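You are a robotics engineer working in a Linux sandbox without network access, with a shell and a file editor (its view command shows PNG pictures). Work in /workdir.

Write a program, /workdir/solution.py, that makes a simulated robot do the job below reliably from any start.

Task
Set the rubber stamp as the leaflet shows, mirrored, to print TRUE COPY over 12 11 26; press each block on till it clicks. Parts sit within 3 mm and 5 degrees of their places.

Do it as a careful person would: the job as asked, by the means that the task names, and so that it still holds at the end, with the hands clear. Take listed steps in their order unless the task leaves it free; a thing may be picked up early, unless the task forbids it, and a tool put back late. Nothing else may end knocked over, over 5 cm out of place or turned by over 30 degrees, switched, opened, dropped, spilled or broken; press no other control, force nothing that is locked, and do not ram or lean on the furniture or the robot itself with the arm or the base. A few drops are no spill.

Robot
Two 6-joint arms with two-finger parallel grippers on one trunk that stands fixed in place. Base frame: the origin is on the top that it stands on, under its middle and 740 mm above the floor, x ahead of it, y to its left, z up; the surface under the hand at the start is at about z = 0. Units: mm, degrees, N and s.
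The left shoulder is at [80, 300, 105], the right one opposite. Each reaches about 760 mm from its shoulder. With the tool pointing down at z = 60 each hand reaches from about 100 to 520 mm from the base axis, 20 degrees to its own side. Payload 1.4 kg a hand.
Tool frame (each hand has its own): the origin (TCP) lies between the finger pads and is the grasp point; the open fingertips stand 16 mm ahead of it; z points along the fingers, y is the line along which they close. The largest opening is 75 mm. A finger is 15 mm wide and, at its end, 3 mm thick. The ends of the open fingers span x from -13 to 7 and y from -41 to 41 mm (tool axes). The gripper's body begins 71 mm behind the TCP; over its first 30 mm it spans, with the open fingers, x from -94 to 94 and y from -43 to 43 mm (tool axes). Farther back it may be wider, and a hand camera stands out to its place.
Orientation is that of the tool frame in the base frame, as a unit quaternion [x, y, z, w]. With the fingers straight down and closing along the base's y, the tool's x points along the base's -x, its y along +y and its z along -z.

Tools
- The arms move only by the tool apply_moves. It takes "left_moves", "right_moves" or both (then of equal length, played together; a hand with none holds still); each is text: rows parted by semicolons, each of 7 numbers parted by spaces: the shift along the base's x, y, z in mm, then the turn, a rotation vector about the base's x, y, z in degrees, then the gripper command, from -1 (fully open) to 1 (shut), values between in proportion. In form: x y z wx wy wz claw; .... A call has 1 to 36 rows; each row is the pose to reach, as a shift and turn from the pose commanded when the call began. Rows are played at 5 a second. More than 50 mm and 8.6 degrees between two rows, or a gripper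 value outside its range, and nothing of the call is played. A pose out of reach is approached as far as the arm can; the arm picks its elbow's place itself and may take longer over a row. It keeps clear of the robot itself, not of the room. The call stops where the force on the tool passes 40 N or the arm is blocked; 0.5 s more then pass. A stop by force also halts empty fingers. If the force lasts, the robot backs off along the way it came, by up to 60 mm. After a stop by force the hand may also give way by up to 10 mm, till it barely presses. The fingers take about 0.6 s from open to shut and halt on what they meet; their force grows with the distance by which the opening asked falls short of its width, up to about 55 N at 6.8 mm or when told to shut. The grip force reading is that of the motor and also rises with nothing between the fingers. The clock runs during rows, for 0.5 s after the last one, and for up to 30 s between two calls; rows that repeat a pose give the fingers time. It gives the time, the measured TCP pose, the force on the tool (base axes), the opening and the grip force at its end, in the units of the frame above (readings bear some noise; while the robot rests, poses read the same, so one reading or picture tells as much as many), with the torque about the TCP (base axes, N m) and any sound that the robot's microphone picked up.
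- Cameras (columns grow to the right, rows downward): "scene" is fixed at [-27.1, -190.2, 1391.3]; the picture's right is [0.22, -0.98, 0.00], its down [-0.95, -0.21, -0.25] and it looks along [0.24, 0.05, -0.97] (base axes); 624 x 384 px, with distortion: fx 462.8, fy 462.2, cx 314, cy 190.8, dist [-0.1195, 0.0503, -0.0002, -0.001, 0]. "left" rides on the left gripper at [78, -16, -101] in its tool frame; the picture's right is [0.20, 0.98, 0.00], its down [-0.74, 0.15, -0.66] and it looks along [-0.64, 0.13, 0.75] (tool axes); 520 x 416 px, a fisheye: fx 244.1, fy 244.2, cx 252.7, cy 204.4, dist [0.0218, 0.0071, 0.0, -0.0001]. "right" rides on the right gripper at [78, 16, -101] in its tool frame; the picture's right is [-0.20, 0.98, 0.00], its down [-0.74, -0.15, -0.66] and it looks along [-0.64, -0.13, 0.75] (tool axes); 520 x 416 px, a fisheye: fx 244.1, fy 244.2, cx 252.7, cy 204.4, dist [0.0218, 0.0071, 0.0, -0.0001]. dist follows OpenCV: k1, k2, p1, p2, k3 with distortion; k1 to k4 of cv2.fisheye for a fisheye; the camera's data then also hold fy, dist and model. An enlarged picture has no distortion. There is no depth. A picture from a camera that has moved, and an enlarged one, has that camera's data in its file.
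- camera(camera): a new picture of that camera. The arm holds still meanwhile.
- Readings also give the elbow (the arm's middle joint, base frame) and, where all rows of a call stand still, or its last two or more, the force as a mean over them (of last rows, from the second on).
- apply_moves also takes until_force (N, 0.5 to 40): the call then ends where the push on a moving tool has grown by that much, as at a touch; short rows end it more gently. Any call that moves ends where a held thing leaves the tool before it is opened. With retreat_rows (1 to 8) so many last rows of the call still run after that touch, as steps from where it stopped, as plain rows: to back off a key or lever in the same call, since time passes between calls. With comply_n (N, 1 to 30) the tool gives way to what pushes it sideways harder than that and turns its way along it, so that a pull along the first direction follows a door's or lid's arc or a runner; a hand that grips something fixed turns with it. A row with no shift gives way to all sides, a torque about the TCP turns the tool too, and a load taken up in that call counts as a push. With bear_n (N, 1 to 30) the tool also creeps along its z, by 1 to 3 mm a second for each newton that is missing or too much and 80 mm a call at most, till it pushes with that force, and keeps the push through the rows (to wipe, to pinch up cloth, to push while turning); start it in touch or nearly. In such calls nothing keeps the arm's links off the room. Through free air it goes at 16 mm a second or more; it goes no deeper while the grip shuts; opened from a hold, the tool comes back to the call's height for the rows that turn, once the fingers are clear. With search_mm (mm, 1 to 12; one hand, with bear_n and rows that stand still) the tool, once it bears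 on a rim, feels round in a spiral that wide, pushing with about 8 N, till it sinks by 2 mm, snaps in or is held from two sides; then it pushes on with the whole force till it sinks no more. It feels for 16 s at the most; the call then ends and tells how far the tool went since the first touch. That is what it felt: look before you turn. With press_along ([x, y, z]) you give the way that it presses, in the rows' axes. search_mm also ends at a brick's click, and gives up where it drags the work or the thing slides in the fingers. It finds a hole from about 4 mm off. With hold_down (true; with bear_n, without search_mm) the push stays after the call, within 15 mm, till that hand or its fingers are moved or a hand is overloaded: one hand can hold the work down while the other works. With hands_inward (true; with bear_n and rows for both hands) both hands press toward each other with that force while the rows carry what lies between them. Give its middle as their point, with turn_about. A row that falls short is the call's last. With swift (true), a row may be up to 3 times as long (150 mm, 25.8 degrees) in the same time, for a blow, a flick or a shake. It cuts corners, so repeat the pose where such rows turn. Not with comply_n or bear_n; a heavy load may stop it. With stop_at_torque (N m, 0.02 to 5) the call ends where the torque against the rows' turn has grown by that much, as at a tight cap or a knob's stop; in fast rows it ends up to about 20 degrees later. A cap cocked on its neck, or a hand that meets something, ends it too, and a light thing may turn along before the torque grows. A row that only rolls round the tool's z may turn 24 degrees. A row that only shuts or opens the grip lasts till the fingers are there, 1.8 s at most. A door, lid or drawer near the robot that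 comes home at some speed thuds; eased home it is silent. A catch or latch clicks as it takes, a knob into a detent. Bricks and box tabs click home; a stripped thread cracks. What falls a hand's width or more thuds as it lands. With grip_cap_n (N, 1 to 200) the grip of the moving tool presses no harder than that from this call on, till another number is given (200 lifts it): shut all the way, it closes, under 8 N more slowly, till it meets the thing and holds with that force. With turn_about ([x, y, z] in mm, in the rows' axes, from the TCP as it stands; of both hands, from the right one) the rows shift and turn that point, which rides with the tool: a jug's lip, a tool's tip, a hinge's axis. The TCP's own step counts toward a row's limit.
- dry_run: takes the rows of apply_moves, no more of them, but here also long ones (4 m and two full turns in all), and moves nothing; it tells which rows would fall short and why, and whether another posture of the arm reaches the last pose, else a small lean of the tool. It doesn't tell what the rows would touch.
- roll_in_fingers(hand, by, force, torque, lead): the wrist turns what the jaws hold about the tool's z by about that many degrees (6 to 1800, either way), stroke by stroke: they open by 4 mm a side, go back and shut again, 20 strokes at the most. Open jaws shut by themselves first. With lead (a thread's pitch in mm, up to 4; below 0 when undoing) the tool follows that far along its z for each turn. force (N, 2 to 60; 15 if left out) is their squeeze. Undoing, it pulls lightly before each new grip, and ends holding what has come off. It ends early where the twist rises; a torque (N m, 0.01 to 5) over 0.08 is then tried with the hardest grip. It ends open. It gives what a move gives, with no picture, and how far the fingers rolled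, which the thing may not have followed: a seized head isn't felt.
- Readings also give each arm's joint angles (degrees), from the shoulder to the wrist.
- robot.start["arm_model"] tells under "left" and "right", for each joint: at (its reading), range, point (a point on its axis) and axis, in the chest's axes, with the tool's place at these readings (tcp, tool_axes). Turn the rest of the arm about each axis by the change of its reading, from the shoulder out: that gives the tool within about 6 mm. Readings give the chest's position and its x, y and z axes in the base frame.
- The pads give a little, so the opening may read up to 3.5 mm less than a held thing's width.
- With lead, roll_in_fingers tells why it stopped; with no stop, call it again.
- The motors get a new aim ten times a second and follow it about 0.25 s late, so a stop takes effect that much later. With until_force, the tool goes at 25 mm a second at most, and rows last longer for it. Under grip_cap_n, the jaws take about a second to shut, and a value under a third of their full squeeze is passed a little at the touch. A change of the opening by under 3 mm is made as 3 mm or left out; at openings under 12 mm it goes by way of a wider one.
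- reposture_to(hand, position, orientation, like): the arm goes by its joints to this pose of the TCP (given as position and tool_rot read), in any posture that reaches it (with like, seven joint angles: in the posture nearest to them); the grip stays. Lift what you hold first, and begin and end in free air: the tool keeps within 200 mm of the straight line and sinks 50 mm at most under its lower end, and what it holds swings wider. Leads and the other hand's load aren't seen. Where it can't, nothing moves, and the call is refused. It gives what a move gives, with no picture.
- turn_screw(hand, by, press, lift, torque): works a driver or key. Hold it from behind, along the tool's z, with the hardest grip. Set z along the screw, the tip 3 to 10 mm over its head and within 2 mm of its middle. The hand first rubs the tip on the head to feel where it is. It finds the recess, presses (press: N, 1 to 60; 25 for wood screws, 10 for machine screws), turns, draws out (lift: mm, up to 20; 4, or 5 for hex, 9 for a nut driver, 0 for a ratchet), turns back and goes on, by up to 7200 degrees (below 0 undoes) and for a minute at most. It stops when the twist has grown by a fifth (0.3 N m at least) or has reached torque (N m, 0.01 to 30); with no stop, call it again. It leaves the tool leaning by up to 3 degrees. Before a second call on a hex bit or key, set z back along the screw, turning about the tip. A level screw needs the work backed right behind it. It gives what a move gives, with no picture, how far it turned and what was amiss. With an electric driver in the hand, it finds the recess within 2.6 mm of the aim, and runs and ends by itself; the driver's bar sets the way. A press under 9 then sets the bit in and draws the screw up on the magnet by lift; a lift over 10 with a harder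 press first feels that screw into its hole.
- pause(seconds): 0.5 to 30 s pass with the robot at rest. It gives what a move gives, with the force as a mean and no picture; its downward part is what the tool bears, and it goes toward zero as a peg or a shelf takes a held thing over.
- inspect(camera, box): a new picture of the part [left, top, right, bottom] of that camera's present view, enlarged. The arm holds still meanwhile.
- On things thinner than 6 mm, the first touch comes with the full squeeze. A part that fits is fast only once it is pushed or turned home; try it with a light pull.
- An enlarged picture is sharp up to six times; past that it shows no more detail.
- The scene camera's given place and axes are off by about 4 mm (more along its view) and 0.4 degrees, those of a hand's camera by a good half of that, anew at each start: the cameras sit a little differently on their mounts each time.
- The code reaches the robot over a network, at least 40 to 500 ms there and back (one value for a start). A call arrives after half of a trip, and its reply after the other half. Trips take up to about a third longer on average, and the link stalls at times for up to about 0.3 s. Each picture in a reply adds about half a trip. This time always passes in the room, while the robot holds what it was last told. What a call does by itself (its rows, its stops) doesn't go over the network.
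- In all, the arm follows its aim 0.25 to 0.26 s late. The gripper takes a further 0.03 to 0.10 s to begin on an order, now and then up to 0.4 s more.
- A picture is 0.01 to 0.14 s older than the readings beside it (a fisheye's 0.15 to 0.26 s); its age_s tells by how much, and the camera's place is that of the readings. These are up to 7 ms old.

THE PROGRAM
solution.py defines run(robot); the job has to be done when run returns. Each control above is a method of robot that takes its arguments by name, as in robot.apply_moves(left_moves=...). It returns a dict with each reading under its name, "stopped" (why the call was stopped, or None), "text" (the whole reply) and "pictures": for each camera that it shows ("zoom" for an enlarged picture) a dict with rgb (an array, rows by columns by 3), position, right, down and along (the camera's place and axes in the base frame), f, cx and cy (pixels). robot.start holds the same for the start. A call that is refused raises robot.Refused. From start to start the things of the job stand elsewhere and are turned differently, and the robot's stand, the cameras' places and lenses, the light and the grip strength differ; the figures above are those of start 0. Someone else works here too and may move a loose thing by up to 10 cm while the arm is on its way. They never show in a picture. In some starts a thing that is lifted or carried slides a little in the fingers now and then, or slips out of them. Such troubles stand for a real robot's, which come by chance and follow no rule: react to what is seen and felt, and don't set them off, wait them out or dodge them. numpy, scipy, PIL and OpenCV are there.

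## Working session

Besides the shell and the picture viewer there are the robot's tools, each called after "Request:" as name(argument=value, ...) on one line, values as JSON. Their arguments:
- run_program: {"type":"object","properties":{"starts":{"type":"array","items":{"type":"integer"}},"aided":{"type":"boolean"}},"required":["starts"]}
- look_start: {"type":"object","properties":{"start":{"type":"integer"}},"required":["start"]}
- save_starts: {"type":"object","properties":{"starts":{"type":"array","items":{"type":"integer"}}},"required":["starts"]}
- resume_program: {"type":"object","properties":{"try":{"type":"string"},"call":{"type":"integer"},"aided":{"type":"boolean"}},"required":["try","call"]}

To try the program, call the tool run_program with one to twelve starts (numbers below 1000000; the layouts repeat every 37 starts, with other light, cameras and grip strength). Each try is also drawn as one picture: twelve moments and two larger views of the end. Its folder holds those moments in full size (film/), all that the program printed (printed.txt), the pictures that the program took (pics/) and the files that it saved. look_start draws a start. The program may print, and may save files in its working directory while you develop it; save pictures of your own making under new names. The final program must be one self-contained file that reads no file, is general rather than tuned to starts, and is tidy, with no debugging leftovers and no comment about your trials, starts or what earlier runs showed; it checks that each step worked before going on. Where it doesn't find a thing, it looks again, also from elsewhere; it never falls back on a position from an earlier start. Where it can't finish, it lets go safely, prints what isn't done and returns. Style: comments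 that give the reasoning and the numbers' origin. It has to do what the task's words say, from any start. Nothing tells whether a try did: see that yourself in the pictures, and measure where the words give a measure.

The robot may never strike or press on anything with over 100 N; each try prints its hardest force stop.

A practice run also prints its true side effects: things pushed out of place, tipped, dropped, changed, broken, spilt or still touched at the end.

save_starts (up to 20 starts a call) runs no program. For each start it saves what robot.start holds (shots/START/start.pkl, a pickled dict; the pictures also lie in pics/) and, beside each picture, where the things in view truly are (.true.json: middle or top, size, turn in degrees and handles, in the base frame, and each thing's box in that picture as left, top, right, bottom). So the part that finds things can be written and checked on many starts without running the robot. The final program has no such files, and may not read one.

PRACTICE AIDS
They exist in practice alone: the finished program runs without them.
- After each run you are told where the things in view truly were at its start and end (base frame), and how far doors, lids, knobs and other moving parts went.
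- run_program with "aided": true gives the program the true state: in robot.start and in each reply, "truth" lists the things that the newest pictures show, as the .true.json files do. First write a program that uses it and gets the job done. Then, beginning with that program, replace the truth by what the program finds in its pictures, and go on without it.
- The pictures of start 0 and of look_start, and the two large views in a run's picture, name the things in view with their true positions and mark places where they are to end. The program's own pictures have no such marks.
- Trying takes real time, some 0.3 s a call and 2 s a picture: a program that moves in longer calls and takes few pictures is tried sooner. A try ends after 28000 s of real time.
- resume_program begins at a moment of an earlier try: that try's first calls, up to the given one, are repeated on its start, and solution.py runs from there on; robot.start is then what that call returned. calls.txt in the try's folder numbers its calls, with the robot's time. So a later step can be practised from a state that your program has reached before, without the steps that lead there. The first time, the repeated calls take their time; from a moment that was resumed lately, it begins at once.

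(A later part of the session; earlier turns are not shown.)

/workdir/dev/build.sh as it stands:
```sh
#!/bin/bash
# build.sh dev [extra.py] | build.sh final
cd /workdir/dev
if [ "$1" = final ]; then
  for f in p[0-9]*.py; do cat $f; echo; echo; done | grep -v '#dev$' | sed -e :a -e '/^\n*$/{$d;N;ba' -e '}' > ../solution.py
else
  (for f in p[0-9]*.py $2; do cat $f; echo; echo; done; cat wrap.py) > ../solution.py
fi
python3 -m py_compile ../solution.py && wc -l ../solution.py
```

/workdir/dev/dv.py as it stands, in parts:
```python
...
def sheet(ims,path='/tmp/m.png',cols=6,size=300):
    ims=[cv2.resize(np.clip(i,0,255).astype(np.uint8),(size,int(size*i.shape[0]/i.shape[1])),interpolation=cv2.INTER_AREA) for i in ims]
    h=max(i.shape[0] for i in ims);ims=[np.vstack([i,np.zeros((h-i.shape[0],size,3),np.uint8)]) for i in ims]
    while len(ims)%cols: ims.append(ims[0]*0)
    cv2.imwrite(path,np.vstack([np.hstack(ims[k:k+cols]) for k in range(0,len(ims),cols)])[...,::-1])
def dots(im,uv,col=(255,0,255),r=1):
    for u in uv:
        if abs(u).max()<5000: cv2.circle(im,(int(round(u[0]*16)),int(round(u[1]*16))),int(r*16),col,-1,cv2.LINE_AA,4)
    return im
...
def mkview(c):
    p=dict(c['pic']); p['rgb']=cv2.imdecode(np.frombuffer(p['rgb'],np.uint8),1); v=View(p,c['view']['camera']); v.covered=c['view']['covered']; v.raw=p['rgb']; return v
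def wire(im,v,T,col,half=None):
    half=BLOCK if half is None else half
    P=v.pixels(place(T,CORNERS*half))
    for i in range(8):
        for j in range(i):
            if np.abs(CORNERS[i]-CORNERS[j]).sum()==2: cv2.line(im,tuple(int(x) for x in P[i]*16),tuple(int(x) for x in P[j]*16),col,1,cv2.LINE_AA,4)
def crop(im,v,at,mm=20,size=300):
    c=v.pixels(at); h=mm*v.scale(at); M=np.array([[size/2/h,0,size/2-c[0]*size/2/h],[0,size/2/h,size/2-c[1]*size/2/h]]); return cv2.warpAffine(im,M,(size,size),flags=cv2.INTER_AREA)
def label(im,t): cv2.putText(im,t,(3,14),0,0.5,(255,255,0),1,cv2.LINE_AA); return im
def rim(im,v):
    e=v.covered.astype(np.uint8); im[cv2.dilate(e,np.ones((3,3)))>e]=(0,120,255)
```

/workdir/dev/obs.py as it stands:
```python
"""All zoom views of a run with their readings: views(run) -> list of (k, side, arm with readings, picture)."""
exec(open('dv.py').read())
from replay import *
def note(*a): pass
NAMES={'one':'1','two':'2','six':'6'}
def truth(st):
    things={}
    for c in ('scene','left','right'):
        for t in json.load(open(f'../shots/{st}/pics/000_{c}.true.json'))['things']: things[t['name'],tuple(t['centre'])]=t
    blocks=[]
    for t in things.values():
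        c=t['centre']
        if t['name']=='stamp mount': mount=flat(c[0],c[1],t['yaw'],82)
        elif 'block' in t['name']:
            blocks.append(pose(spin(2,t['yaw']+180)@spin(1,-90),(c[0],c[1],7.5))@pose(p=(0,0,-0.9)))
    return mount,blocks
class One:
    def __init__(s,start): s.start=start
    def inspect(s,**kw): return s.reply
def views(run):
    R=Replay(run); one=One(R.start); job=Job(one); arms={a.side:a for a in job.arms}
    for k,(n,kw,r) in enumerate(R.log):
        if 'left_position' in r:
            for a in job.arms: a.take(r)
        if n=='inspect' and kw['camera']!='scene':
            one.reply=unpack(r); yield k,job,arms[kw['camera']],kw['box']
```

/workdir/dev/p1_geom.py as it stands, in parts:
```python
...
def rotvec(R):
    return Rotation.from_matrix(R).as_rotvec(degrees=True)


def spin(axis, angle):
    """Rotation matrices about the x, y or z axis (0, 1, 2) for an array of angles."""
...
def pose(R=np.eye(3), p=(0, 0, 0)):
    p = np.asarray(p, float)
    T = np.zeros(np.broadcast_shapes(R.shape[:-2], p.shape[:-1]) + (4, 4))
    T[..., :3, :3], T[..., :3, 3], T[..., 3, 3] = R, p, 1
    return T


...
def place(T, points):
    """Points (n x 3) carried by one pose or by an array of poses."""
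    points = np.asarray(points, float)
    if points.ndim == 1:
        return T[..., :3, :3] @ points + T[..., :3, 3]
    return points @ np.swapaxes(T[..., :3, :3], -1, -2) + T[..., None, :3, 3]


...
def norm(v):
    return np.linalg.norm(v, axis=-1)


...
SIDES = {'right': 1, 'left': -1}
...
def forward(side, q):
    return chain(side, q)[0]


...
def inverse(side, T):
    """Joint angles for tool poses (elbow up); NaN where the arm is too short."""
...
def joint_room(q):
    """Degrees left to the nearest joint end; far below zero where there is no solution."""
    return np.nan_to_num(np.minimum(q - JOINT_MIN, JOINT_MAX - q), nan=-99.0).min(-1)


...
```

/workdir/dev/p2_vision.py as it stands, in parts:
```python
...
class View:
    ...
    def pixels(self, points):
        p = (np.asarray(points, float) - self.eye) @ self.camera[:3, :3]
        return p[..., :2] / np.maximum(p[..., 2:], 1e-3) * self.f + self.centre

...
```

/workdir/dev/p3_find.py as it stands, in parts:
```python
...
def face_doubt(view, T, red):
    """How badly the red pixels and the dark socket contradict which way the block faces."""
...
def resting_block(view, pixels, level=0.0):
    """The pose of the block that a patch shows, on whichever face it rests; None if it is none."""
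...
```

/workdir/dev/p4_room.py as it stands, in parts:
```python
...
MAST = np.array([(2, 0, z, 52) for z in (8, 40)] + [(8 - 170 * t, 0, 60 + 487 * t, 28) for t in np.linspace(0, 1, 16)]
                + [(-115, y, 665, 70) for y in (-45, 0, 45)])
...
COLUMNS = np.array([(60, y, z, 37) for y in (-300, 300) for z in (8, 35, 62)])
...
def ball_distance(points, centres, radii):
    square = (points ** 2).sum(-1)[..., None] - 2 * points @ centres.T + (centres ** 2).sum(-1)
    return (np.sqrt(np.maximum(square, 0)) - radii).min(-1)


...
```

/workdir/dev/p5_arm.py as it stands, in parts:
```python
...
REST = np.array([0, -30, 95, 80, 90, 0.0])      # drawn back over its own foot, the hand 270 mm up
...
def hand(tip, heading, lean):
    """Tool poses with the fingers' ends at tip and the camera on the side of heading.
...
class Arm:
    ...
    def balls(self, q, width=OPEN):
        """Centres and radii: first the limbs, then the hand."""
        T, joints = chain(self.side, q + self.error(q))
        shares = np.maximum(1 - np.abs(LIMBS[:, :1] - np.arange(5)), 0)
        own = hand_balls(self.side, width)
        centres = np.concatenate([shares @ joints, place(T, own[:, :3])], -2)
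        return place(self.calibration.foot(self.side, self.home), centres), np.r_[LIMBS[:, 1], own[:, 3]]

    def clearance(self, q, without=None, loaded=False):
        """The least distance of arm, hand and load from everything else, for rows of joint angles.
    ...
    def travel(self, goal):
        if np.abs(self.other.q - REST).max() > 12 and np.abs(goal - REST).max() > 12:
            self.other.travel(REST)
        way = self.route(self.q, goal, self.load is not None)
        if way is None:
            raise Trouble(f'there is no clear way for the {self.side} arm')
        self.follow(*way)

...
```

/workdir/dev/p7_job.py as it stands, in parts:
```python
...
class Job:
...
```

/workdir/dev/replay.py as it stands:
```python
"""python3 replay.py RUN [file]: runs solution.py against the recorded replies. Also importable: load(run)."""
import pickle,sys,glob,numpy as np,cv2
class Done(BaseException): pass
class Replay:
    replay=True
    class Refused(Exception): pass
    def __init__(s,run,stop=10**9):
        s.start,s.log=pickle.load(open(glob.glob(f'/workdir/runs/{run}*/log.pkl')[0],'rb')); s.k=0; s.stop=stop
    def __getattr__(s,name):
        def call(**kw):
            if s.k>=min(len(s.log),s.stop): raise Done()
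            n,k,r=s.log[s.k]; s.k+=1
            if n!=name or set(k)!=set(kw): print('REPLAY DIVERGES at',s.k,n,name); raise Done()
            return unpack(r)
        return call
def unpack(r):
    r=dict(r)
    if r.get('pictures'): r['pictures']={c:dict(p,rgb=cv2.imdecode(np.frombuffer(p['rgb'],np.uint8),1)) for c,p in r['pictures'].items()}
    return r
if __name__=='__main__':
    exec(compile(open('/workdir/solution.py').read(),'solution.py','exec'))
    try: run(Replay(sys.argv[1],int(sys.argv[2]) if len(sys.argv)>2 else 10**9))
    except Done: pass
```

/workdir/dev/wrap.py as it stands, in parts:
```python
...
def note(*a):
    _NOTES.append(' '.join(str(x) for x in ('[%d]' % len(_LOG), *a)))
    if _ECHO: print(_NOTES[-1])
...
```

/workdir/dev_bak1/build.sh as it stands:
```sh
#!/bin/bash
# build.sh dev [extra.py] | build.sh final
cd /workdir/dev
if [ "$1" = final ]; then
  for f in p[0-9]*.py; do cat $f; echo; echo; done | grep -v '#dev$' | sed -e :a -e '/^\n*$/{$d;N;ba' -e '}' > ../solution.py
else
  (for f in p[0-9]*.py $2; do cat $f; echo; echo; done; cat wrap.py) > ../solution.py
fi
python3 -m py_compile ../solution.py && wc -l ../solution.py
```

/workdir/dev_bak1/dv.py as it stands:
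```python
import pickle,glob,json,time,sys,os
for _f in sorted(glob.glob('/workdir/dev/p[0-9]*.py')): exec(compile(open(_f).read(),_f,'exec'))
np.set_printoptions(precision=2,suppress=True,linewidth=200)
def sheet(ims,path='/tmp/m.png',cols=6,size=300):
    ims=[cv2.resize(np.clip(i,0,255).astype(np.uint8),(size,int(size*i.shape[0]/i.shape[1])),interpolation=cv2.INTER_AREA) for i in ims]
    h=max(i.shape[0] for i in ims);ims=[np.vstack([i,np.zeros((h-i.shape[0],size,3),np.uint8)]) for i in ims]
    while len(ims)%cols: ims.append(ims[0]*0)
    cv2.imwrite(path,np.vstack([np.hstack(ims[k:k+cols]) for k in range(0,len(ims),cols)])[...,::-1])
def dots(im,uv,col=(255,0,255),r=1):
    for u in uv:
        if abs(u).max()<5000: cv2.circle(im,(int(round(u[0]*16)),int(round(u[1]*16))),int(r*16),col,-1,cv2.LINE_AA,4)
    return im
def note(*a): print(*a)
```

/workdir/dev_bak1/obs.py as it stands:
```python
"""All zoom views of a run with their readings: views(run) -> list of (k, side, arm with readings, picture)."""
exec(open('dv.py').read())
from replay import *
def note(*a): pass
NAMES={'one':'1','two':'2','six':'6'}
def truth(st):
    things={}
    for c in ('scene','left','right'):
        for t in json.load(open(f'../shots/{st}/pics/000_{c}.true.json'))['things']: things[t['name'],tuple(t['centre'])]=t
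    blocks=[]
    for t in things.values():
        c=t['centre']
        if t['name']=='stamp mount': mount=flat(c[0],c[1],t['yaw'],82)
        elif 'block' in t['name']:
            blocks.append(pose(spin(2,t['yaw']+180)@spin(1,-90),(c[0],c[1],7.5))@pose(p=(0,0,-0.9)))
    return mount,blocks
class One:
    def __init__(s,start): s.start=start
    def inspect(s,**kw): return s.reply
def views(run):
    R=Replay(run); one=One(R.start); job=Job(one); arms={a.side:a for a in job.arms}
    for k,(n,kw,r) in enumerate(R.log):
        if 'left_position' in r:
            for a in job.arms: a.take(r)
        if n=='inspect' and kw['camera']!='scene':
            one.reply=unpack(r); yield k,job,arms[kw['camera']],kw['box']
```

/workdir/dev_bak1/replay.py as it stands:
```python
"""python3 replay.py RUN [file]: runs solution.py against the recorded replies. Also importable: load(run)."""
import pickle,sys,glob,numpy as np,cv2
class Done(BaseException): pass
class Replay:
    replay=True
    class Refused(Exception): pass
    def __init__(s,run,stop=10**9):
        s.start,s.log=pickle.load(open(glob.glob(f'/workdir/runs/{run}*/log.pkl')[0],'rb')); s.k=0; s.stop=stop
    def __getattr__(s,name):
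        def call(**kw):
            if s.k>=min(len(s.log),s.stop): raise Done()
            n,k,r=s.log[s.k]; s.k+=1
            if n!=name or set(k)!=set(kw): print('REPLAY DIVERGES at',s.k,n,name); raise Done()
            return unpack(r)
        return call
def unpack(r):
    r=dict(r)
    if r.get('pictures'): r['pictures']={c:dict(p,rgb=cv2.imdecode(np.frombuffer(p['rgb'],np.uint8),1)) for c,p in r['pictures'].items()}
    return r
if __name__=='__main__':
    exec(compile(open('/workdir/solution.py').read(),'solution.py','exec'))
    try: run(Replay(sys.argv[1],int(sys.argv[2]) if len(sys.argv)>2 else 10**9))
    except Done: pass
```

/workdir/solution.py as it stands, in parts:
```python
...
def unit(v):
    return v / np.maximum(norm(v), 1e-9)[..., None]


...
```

```bash
cd /workdir/runs; grep -n -B12 -A6 "TROUBLE" 012_start3/notes.txt | cut -c1-200 | tail -60; cd ../dev; python3 - <<'EOF'
import pickle
s,log=pickle.load(open('/workdir/runs/012_start3/log.pkl','rb'))
for k,(n,kw,r) in enumerate(log):
    if 'body' in r.get('text',''): print(k,r['text'][:1500]); print(list(r)); break
EOF
```

```text
156-[72]      miss [-0.03 -0.01  0.04 -0.12  0.02  0.15] [ 0.2  -0.2   0.14]
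157-[73]    play left 3 {'grip_cap_n': 35.0} lead [-0.18  0.71 -0.58 -0.25  0.06 -0.02] F [-0.4  2.2 -0.5] w 17.6 
158-[73]    gripped [-0.45 -0.67  1.11  0.02 -0.12 -0.37]
159-[74]    play left 4 {} lead [-0.09 -1.12 -0.57  0.54 -0.02 -0.13] F [-0.3  0.3 -2.1] w 17.6 
160-[74]      miss [-0.09  0.4   0.05 -0.05  0.07  0.11] [ 0.72  0.72 -3.26]
161-[75]    play left 27 {} lead [ 0.64  1.97 -2.1   2.47  1.2  -4.25] F [ 0.3  3.3 -0.7] w 17.6 
162-[75]      miss [-0.27 -1.13  1.64 -1.97 -0.62  3.93] [0.62 2.73 0.06]
163-[76]    again 1 0.93 0.02 [-1.56  0.26 -4.45  2.35  9.13 -0.28] [0.52 0.21 1.04 1.57 3.44 0.78]
164-[77]    play left 3 {} lead [-2.97  3.64 -4.05  3.35 -9.07 -8.06] F [ 0.8  3.6 -0.7] w 17.6 
165-[77]      miss [ 2.61 -2.79  3.59 -2.86  8.49  7.73] [-1.77  3.01 22.16]
166-[78]    play left 8 {} lead [-2.97  3.89 -3.34  2.4  -9.07 -8.05] F [ 0.6  2.6 -1.4] w 17.6 
167-[78]      miss [ 2.6  -3.04  2.88 -1.9   8.49  7.73] [-1.77  3.01 27.16]
168:[78] TROUBLE the left arm fell short of its aim
74 time: 154.0
left_position: [186.7, -151.5, 61.3]
left_tool_rot: [0.96, 0.078, 0.264, 0.041]
left_wrist_force: [0.3, 3.3, -0.7]
left_ft_torque: [-0.04, 0.06, 0.0]
left_width: 17.6
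left_finger_force: 30.3
left_joint angles: [89.5, 43.1, 0.0, 70.3, 63.8, 120.9, -82.0]
left_elbow: [62.0, 100.0, 298.0]
left hand out of reach, approached as far as the arm can: row 26 (row 26: the arm would meet the robot's body; short by 4.0 mm and 5.0 degrees)
right_position: [245.5, -302.3, 271.3]
right_tool_rot: [0.003, 0.955, -0.005, 0.297]
right_wrist_force: [0.4, 0.5, -2.0]
right_ft_torque: [0.05, -0.02, -0.04]
right_width: 34.7
right_finger_force: 0.1
right_joint angles: [-0.2, -29.6, 0.0, 94.2, 80.8, 90.6, 0.0]
right_elbow: [-49.9, -300.0, 335.1]
left joints allow a turn about the tool's z of: [30.0, -10.0]
chest position: [-0.1, -0.0, 104.9]
chest axes: [[1.0, 0.0, 0.0], [0.0, 1.0, 0.0], [0.0, 0.0, 1.0]]
['stopped', 'text', 'time', 'left_position', 'left_tool_rot', 'left_wrist_force', 'left_ft_torque', 'left_width', 'left_finger_force', 'left_joint angles', 'left_elbow', 'left hand out of reach, approached as far as the arm can', 'right_position', 'right_tool_rot', 'right_wrist_force', 'right_ft_torque', 'right_width', 'right_finger_force', 'right_joint angles', 'right_elbow', "left joints allow a turn about the tool's z of", 'chest position', 'chest axes', 'pictures']
```

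```bash
cd /workdir/dev; cat > exp_dry.py <<'EOF'
def run(robot):
    job=Job(robot); rng=np.random.default_rng(int(abs(robot.start['left_position'][0]*10))); out=[]
    for a in job.arms: a.travel(REST)
    for trial in range(130):
        arm=job.arms[trial%2]; sg=SIDES[arm.side]
        c=np.array([[170,sg*120,30],[120,0,30],[170,-sg*120,30],[200,-sg*300,30],[250,sg*200,30]][rng.integers(5)],float)
        h=rng.uniform(0,360); poses=[]; cur=arm.command; q0=arm.q; lean=0; p=c.copy()
        for _ in range(3000):
            h2=h+rng.normal()*(10 if poses else 200); l2=np.clip(lean+rng.normal()*10,-35,45); p2=p+(c-p)*0.15+rng.normal(size=3)*[30,30,15]; p2[2]=max(p2[2],10)
            T=hand(p2,h2,l2); q=inverse(arm.side,T)
            if joint_room(q)<5: continue
            if not poses:
                poses+=[forward(arm.side,q0+(q+[0,-25,0,0,0,0]-q0)*s) for s in (0.25,0.5,0.75,1)]
            poses.append(T); h,lean,p=h2,l2,p2
            if len(poses)>=32: break
        rows=[[*(T-cur)[:3,3],*rotvec(T[:3,:3]@cur[:3,:3].T),0] for T in poses]
        try: r=robot.dry_run(**{arm.side+'_moves':'; '.join(' '.join(f'{v:.3f}' for v in row) for row in rows)})
        except robot.Refused as e: note('refused',e); continue
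        out.append((arm.side,np.array(poses),r['text']))
    pickle.dump(out,open('dry.pkl','wb'))
EOF
./build.sh dev exp_dry.py
```

```text
1759 ../solution.py
```

Request:
run_program(starts=[0])

```text
start 0: the program ran to its end; ended at 22 s after 132 calls; force stops 0; side effects: none; picture: runs/014_start0/film.png
truly, at the start (base frame, mm): letter t block middle [208.0, -40.0, 7.0], turned 112.0 degrees; letter r block middle [172.0, -115.0, 7.0], turned 178.0 degrees; letter u block middle [95.0, 25.0, 7.0], turned -85.0 degrees; letter e block middle [322.0, -429.0, 7.0], turned -53.0 degrees; letter c block middle [452.0, 74.0, 7.0], turned 176.0 degrees; letter o block middle [400.0, 30.0, 7.0], turned -119.0 degrees; letter p block middle [420.0, -42.0, 7.0], turned -179.0 degrees; letter y block middle [351.0, -199.0, 7.0], turned -111.0 degrees; figure one block middle [215.0, -364.0, 7.0], turned 7.0 degrees; figure two block middle [278.0, 139.0, 7.0], turned -166.0 degrees; figure one block middle [154.0, -238.0, 7.0], turned 32.0 degrees; figure one block middle [496.0, -113.0, 7.0], turned 75.0 degrees; figure two block middle [325.0, 125.0, 7.0], turned -55.0 degrees; figure six block middle [297.0, 207.0, 7.0], turned -173.0 degrees; stamp mount middle [314.0, -49.0, 51.0], turned -81.0 degrees; leaflet middle [640.0, -40.0, 133.0], turned -87.0 degrees
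truly, at the end (base frame, mm): letter t block middle [208.0, -40.0, 7.0], turned 112.0 degrees; letter r block middle [172.0, -115.0, 7.0], turned 178.0 degrees; letter u block middle [95.0, 25.0, 7.0], turned -85.0 degrees; letter e block middle [322.0, -429.0, 7.0], turned -53.0 degrees; letter c block middle [452.0, 74.0, 7.0], turned 176.0 degrees; letter o block middle [400.0, 30.0, 7.0], turned -119.0 degrees; letter p block middle [420.0, -42.0, 7.0], turned -179.0 degrees; letter y block middle [351.0, -199.0, 7.0], turned -111.0 degrees; figure one block middle [215.0, -364.0, 7.0], turned 7.0 degrees; figure two block middle [278.0, 139.0, 7.0], turned -166.0 degrees; figure one block middle [154.0, -238.0, 7.0], turned 32.0 degrees; figure one block middle [496.0, -113.0, 7.0], turned 75.0 degrees; figure two block middle [325.0, 125.0, 7.0], turned -55.0 degrees; figure six block middle [297.0, 207.0, 7.0], turned -173.0 degrees; stamp mount middle [314.0, -49.0, 51.0], turned -81.0 degrees
calls 119 real s 85 cpu 3
```

```bash
cd /workdir/dev; python3 - <<'EOF'
import pickle
o=pickle.load(open('/workdir/runs/014_start0/dry.pkl','rb'))
print(len(o))
for s,p,t in o[:14]: print(s,len(p),t[:700].replace('\n',' | '))
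EOF
head -3 /workdir/runs/014_start0/notes.txt | cut -c1-200;  grep refused /workdir/runs/014_start0/notes.txt | head -3
```

```text
117
left 32 every row is in reach
right 32 right hand would fall short: row 5, 6, 7, 8, 9, 10, 11 (row 5: the arm would meet the robot's body; short by 119.0 mm and 25.0 degrees; another posture of the arm reaches the last pose)
left 32 every row is in reach
right 32 every row is in reach
left 32 every row is in reach
right 32 right hand would fall short: row 12, 13, 14, 15, 18, 19, 20, 21, 22, 23, 24, 25, 26, 27, 28, 29, 30, 31, 32 (row 12: the arm would meet the robot's body; short by 35.0 mm and 9.0 degrees; another posture of the arm reaches the last pose)
left 32 every row is in reach
right 32 right hand would fall short: row 5, 6, 7, 8, 9, 10, 11, 12, 13, 14, 15, 16, 17, 18, 19, 20, 21, 22 (row 5: the arm would meet the robot's body; short by 83.0 mm and 260.0 degrees; another posture of the arm reaches the last pose)
left 32 every row is in reach
right 32 right hand would fall short: row 8, 9, 13, 15, 16, 17, 18, 19, 20, 21, 22, 23, 24, 25, 26, 27, 28, 29, 30, 31, 32 (row 8: the arm would meet the robot's body; short by 27.0 mm and 13.0 degrees; another posture of the arm reaches the last pose)
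left 32 left hand would fall short: row 14, 15, 16, 17, 21, 22, 23, 24, 25, 26, 27, 28, 29, 30, 31, 32 (row 14: the arm would meet the robot's body; short by 32.0 mm and 4.0 degrees; no clear posture reaches the last pose from here; it does with the tool turned by [9.0, 12.0, 0.0] degrees about the base axes)
right 32 every row is in reach
left 32 every row is in reach
right 32 right hand would fall short: row 17, 18, 19, 29, 30, 31 (row 17: the arm would meet the robot's body; short by 13.0 mm and 7.0 degrees; another posture of the arm reaches the last pose)
[1]    play right 10 {} lead [ 0.19 -0.56  0.47 -0.36  0.68  0.07] F [0.4 0.7 1.3] w 35.0 
[1]      miss [-0.47  0.18  0.03 -0.06 -0.23 -0.49] [ 0.73 -1.23 -0.56]
[2]    play left 10 {} lead [-0.27 -0.66  0.7   0.41  0.24 -0.32] F [1.5 0.2 1.8] w 35.0 
[2] refused row 17 goes too far
[19] refused row 22 goes too far
[21] refused row 14 goes too far
```

```bash
cd /workdir/dev; cat > /tmp/a.py <<'EOF'
exec(open('dv.py').read())
import re
def note(*a): pass
class F: pass
f=F(); f.start=pickle.load(open('../shots/0/start.pkl','rb')); job=Job(f); job.calibration.x[:]=0
arms={a.side:a for a in job.arms}
o=pickle.load(open('/workdir/runs/014_start0/dry.pkl','rb'))
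rows=[]
for s,p,t in o:
    m=re.search(r'short: row ([\d, ]+) \(row \d+: (.*?); short by ([\d.]+) mm',t)
    bad=[int(x)-1 for x in m[1].split(',')] if m else []
    first=bad[0] if bad else 99
    arm=arms[s]; q=inverse(s,p); c,r=arm.balls(q)
    oc,orr=arm.other.balls(REST)
    for k in range(len(p)):
        if k>first or (k==first and 'body' not in m[2]): break
        dm=ball_distance(c[k],MAST[:,:3],MAST[:,3])-r; do=ball_distance(c[k],oc,orr)-r
        dc=ball_distance(c[k,2:],COLUMNS[:,:3],COLUMNS[:,3])-r[2:]
        own=(norm(c[k,9:,None]-c[k,None,:4])-r[:4]).min(-1)-r[9:]
        rows.append((k==first,dm.min(),dm.argmin(),do.min(),do.argmin(),dc.min(),own.min(),float(m[3]) if k==first else 0,arm.clearance(q[k:k+1])[0],*p[k,:3,3]*[1,SIDES[s],1],*q[k]))
R=np.array(rows); np.set_printoptions(precision=0,linewidth=200)
print(len(R),R[:,0].sum()); print('bad mast ball other ball col own short clear xyz q')
B=R[R[:,0]>0]; print(B[np.argsort(-B[:,8])][:45])
G=R[R[:,0]==0]; print('good pct mast',np.percentile(G[:,1],[0,0.3,1,3]),'other',np.percentile(G[:,3],[0,0.3,1,3]))
q=np.array([89.5,43.1,70.3,63.8,120.9,-82]); arm=arms['left']; c,r=arm.balls(q); oc,orr=arm.other.balls(REST)
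print(ball_distance(c,MAST[:,:3],MAST[:,3])-r, ball_distance(c,oc,orr)-r)
EOF
python3 - < /tmp/a.py
```

```text
2190 74.0
bad mast ball other ball col own short clear xyz q
[[   1.  137.    5.   33.   63.   43.  229.   15.   21.  107.  213.   49.   71.   46.   70.   55.   57.  107.]
 [   1.   22.   20.  171.   11.  104.  189.   34.   17.   90.   30.   40.   76.   21.  100.   69.   58. -109.]
 [   1.   83.    5.   46.   11.   65.  228.   30.   14.  202.  165.   29.   83.   45.   68.   59.  134.   79.]
 [   1.   67.    5.   36.   11.   63.  203.   25.   14.  162.  118.   31.   86.   48.   61.   77.  102.  -64.]
 [   1.   86.   49.  329.   11.   65.   10.   17.   10.   93. -183.   66.   85.  -25.  137.   68.   90.  -30.]
 [   1.   13.   30.  164.   11.  104.  189.   84.    8.  113.   31.   63.   86.   14.  102.   64.   85.  -97.]
 [   1.  134.   30.  354.   52.   57.    6.   23.    6.  166. -188.   49.   52.  -21.  138.   58.   87.  -29.]
 [   1.  128.   14.  378.   30.   35.   11.   17.    6.   98. -171.   21.   37.  -38.  157.   59.   48.  -86.]
 [   1.   28.   52.  243.   11.   64.    1.    8.    1.   78. -188.   25.   85.   12.  129.   70.   92.   -3.]
 [   1.  213.    0.  467.   52.   38.    1.   46.    1.  171. -299.   47.   12.  -37.  146.   68.   84.  -72.]
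 [   1.  148.    4.  426.    4.   37.    0.    6.    0.  155. -355.   44.  -35.  -36.  146.   73.   72. -101.]
 [   1.  103.   52.  294.    8.   48.   -1.   10.   -1.  122. -220.   48.   62.   10.  129.   76.   95.   -6.]
 [   1.  145.   49.  402.   30.   38.   -1.    6.   -1.  149. -231.   33.   44.  -37.  149.   63.   81.  -62.]
 [   1.  176.   30.  395.   30.   61.   -1.    9.   -1.  148. -216.   93.   43.  -39.  137.   69.   83.  -28.]
 [   1.    3.   30.  186.   11.  104.   59.   23.   -2.   91.  -87.   60.   87.   14.  109.   73.   94.  -13.]
 [   1.    3.   49.  207.   50.  102.   95.   21.   -2.  102.  -46.   34.   84.    2.  123.   49.   85.  -39.]
 [   1.  183.   49.  439.   49.   32.   -2.    4.   -2.  163. -250.   26.   15.  -40.  152.   62.   69.  -74.]
 [   1.  211.    0.  463.   52.   32.   -3.    7.   -3.  156. -303.   39.   18.  -28.  146.   65.   92.  -36.]
 [   1.  190.    4.  457.   63.   30.   -5.   12.   -5.  156. -287.   55.  -22.  -28.  144.   71.   84.   43.]
 [   1.  140.    4.  417.    4.   28.   -5.   33.   -5.  159. -341.   29.  -40.  -37.  151.   69.   65.  -98.]
 [   1.  151.   30.  409.   50.   34.   -5.   17.   -5.  159. -244.   44.   49.  -39.  148.   70.   88.  -91.]
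 [   1.   41.   63.    6.   52.   26.  157.   13.   -6.   88.  152.   27.   86.   51.   53.   72.   91.    8.]
 [   1.  168.   14.  382.   30.   51.   -6.    8.   -6.  157. -164.  137.   55.  -52.  136.   57.   87.  -12.]
 [   1.  118.   63.  405.   11.   28.   -7.   34.   -7.   99. -204.   26.   53.  -36.  151.   63.   94.   64.]
 [   1.   -2.   15.  244.   30.   99.  129.   11.   -7.   43.  -56.   65.   97.   -8.  125.   55.  107.   64.]
 [   1.   -3.   19.  212.   30.  101.  104.   16.   -8.   58.  -45.   51.   89.   -2.  123.   50.   96.   31.]
 [   1.  162.    4.  431.    4.   25.   -9.   13.   -9.  153. -322.   41.  -47.  -28.  147.   68.   82.   46.]
 [   1.  183.   52.  402.   11.   25.   -9.   15.   -9.  154. -318.   67.   47.  -20.  145.   76.  109.  -40.]
 [   1.  209.    0.  469.   50.   40.  -10.   15.  -10.  196. -300.   70.   22.  -64.  153.   66.   92.  -89.]
 [   1.  186.   49.  433.   52.   27.  -10.   32.  -10.  146. -277.   58.   32.  -36.  144.   71.   90.  -39.]
 [   1.   -6.   63.  100.   49.  104.  179.    6.  -11.   39.   85.   38.   93.   19.  102.   39.   92.    5.]
 [   1.   -8.   61.  149.   11.  104.  191.   34.  -13.   87.   50.   47.   99.   17.  106.   54.  133.   87.]
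 [   1.  173.    4.  453.    4.   20.  -15.   50.  -15.  153. -313.   33.  -22.  -37.  150.   76.   69. -111.]
 [   1.  -10.   40.  173.   49.  102.  151.   11.  -15.   64.    3.   48.   90.    4.  118.   44.  101.   38.]
 [   1.  -11.   12.  248.   11.  100.  135.    6.  -16.   12.  -56.   74.   84.   -3.  122.   62.   79.   83.]
 [   1.  -12.   17.  157.   63.  104.  190.   32.  -17.    2.   56.   75.   88.   12.  105.   59.   80.  112.]
 [   1.  -13.   63.  170.   11.  103.  189.   29.  -18.   94.   23.   77.   88.   11.  102.   64.  112.   84.]
 [   1.  -13.   44.  173.   50.  103.  102.   14.  -18.   74.  -13.   32.   88.   11.  113.   50.   89.  -12.]
 [   1.  184.   30.  407.   30.   54.  -18.   15.  -18.  146. -233.   82.   40.  -38.  139.   69.   86.  -21.]
 [   1.  217.    0.  505.    0.   35.  -19.   20.  -19.  212. -304.  142.   -2.  -62.  139.   57.   89.   -2.]
 [   1.  -14.   45.  143.   11.  104.  179.   54.  -19.   74.   30.   26.   91.   18.  106.   52.   84.  -52.]
 [   1.  -14.   52.  145.   11.  104.  101.   50.  -19.  145.  -67.   33.   90.   30.  104.   75.  112.  -34.]
 [   1.  145.   45.  395.   52.   20.  -19.   42.  -19.  106. -209.   33.   69.  -53.  154.   60.  101.   29.]
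 [   1.  -16.   63.  160.   11.  104.  195.   15.  -21.   88.   32.   50.   79.   20.   98.   62.   90.   59.]
 [   1.  217.    0.  505.    0.   40.  -21.   61.  -21.  168. -304.   82.   -2.  -47.  142.   67.   92.    6.]]
good pct mast [-11.  -1.   8.  21.] other [ 5. 21. 31. 49.]
[193. 177. 147. 118.  87.  59.  62.  86. 124. 120. 116. 156. 207. 205. 203. 205. 201. 197. 202. 197. 191. 195. 188. 181. 189. 179. 170. 184. 170. 159. 150. 181. 178. 175. 177. 172. 167. 172. 166.
 159. 160. 152. 143. 147. 135. 124. 138. 121. 107.  95. 153. 122.  91. 167. 138. 110. 188. 161. 136. 117. 122. 159. 186. 208.] [484. 451. 414. 372. 319. 261. 210. 152.  87.  83.  77.  33. 135. 132. 130. 130. 126. 122. 124. 119. 113. 110. 103.  95.  96.  85.  75.  85.  70.  59.  53. 161. 159. 157. 158. 155. 151. 154. 150.
 145. 146. 141. 135. 139. 131. 124. 133. 122. 115. 110.  48.  80. 113.  58.  89. 120.  82. 108. 136.  67.  73. 111. 143. 158.]
```

```bash
cd /workdir/dev; cat > dbg.py <<'EOF'
"""capture(run): replays run's own solution.py; saves the views given to look/again fits to /tmp/cap_RUN.pkl"""
import pickle,glob,sys,numpy as np,cv2
sys.path.insert(0,'/workdir/dev')
from replay import Replay,Done
def capture(run,stop=10**9):
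    g={'__name__':'x'}; exec(compile(open(glob.glob(f'/workdir/runs/{run}/solution.py')[0]).read(),'sol','exec'),g)
    g['note']=lambda *a:None; out=[]; R=Replay(run+'/../'+run,stop)
    J=g['Job']; fa=J.find_again; rb=g['resting_block']; sm=J.see_mount
    def base(view): return dict(k=R.k,view=dict(camera=view.camera,covered=view.covered,in_eye=view.in_eye),pic=R.log[R.k-1][2]['pictures']['zoom'])
    def find_again(self,view,T,sigma,boxes=()):
        f=fa(self,view,T,sigma,boxes); arm=min(self.arms,key=lambda a:np.linalg.norm(a.T[:3,3]-view.eye))
        out.append(dict(base(view),kind='held' if arm.load else 'block',T0=T,T=f and f.T,tool=arm.T,width=arm.width,side=arm.side,boxes=list(boxes),mount=self.room.mount,filled=set(self.room.filled))); return f
    def resting(view,pixels,*a):
        f=rb(view,pixels,*a); out.append(dict(base(view),kind='look',pixels=pixels,T=f and f.T)); return f
    J.find_again=find_again; g['resting_block']=resting
    try: g['_run'](R)
    except Done: pass
    return out
if __name__=='__main__':
    for run in sys.argv[1:]: pickle.dump(capture(run),open(f'/tmp/cap_{run}.pkl','wb'))
EOF
(python3 dbg.py 012_start0 012_start3 & python3 dbg.py 012_start9 012_start22; wait) 2>&1 | tail
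cat > /tmp/a.py <<'EOF'
exec(open('obs.py').read())
ims=[]
for st in (0,3,9,22):
    _,tb=truth(st)
    for c in pickle.load(open(f'/tmp/cap_012_start{st}.pkl','rb')):
        if c['kind']!='look' or c['T'] is None or c['T'][2,2]>0.9: continue
        v=mkview(c); t=min(tb,key=lambda t:norm(t[:3,3]-c['T'][:3,3]))
        d=norm(t[:3,3]-c['T'][:3,3]); ok=(t[:3,2]@c['T'][:3,2])
        im=crop(v.raw.copy(),v,c['T'][:3,3],17,200); label(im,f"{st}/{c['k']} d{d:.0f} {ok:.1f} s{unit(v.eye-t[:3,3])[2]:.2f}"); ims.append(im)
print(len(ims)); sheet(ims,cols=8,size=200)
EOF
python3 - < /tmp/a.py
```

```text
34
```

View /tmp/m.png

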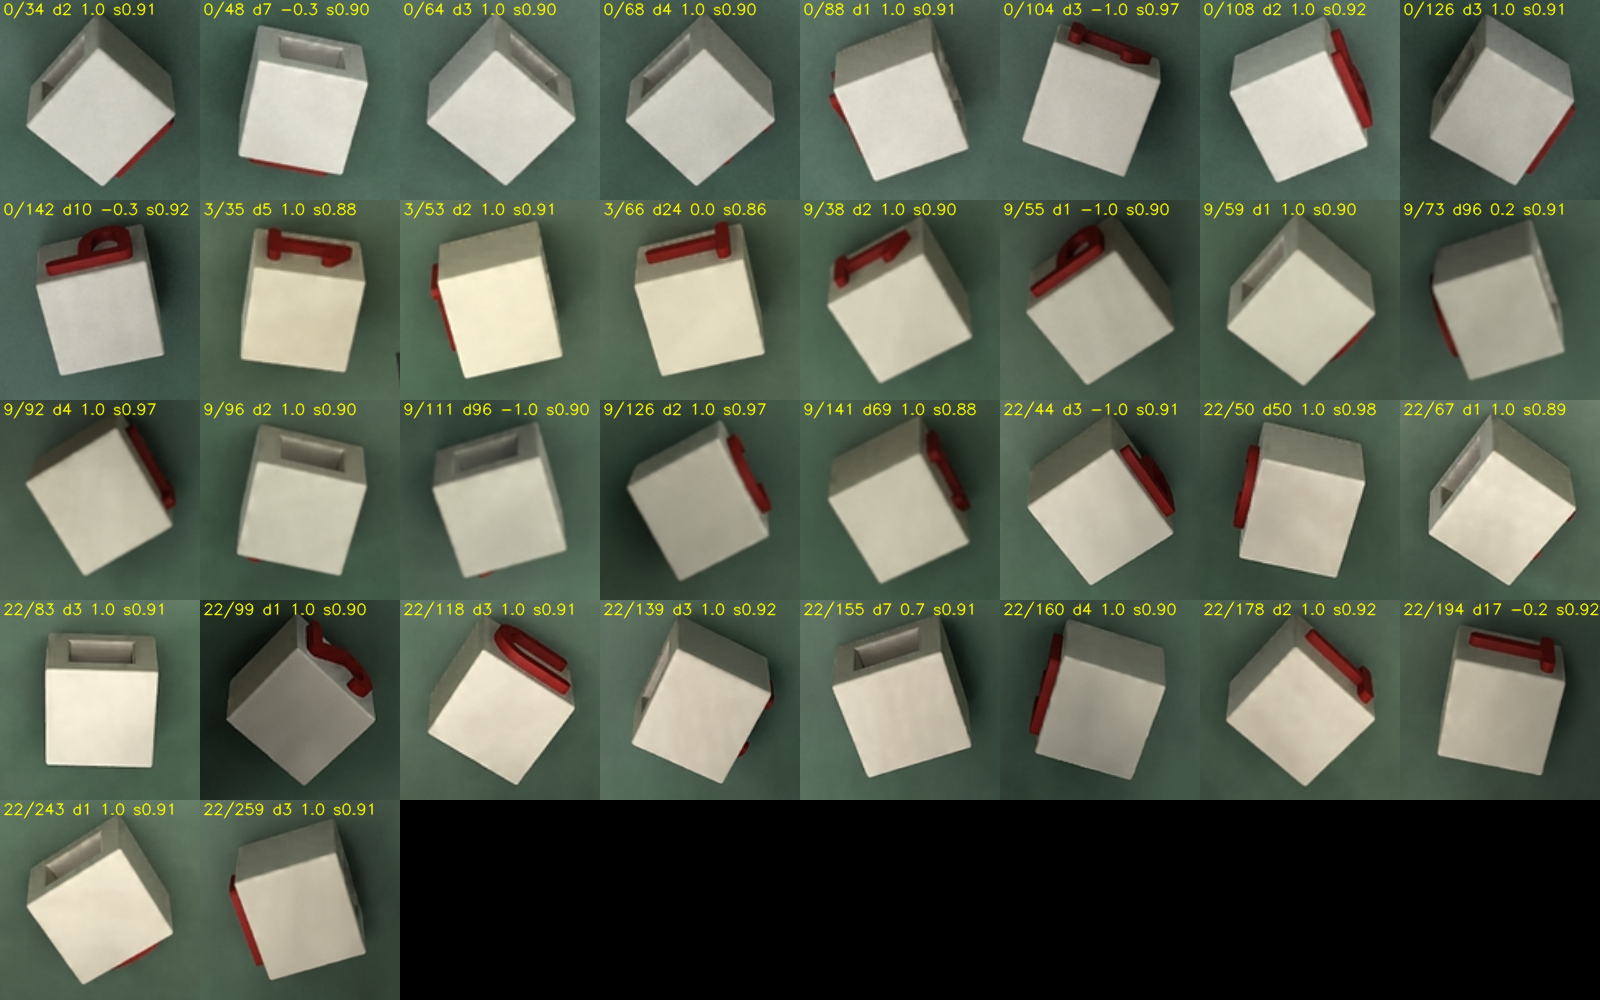

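```bash
cd /workdir/dev; cat > /tmp/a.py <<'EOF'
exec(open('obs.py').read())
ims=[]
for st,k in ((0,104),(9,55),(22,44),(0,48),(9,111),(0,142),(22,155)):
    _,tb=truth(st)
    for c in pickle.load(open(f'/tmp/cap_012_start{st}.pkl','rb')):
        if c['kind']!='look' or c['k']!=k: continue
        v=mkview(c); f=resting_block(v,c['pixels']); t=min(tb,key=lambda t:norm(t[:3,3]-c['T'][:3,3]))
        print(st,k,f.support,f.error,f.T[:3,2],c['T'][:3,2],t[:3,2],face_doubt(v,f.T,v.red),face_doubt(v,f.T@pose(spin(0,180)),v.red))
        im=v.raw.copy(); wire(im,v,f.T,(255,0,255)); dots(im,v.pixels(place(f.T,[[0,0,10.]])),(0,255,255),3);dots(im,v.pixels(place(c['T'],[[0,0,10.]])),(0,0,255),2); rim(im,v); im[v.red]=(255,0,0)
        ims.append(crop(im,v,f.T[:3,3],20,300))
sheet(ims,cols=4)
EOF
python3 - < /tmp/a.py
```

```text
0 104 1.0 0.04164287982042346 [-0.27 -0.96  0.  ] [-0.27 -0.96 -0.  ] [0.26 0.97 0.  ] 1.0 0.6730525822638203
9 55 0.8536585365853658 0.06033699515861936 [ 0.63 -0.78 -0.01] [ 0.63 -0.78  0.  ] [-0.62  0.79  0.  ] 1.0 0.0
22 44 0.8536585365853658 0.04784057133778976 [-0.91 -0.4   0.  ] [-0.91 -0.4   0.  ] [0.92 0.39 0.  ] 1.0 0.0
0 48 0.9452054794520548 0.039106395328529435 [ 0.79 -0.62  0.01] [0.61 0.79 0.01] [ 0.6 -0.8  0. ] 0.0077213269979377 0.0077213269979377
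9 111 0.963855421686747 0.05231709399340742 [-0.9   0.43  0.02] [-0.91  0.42  0.02] [ 0.98 -0.21  0.  ] 0.13720631811507106 1.0
0 142 0.9295774647887324 0.04832388309669647 [ 0.28 -0.96 -0.01] [ 0.28 -0.96 -0.  ] [-1.   -0.02  0.  ] 1.0 1.0
22 155 0.9154929577464789 0.0747833900320434 [ 0.35 -0.93  0.06] [ 0.35 -0.93  0.07] [ 0.92 -0.39  0.  ] 0.0 1.0
```

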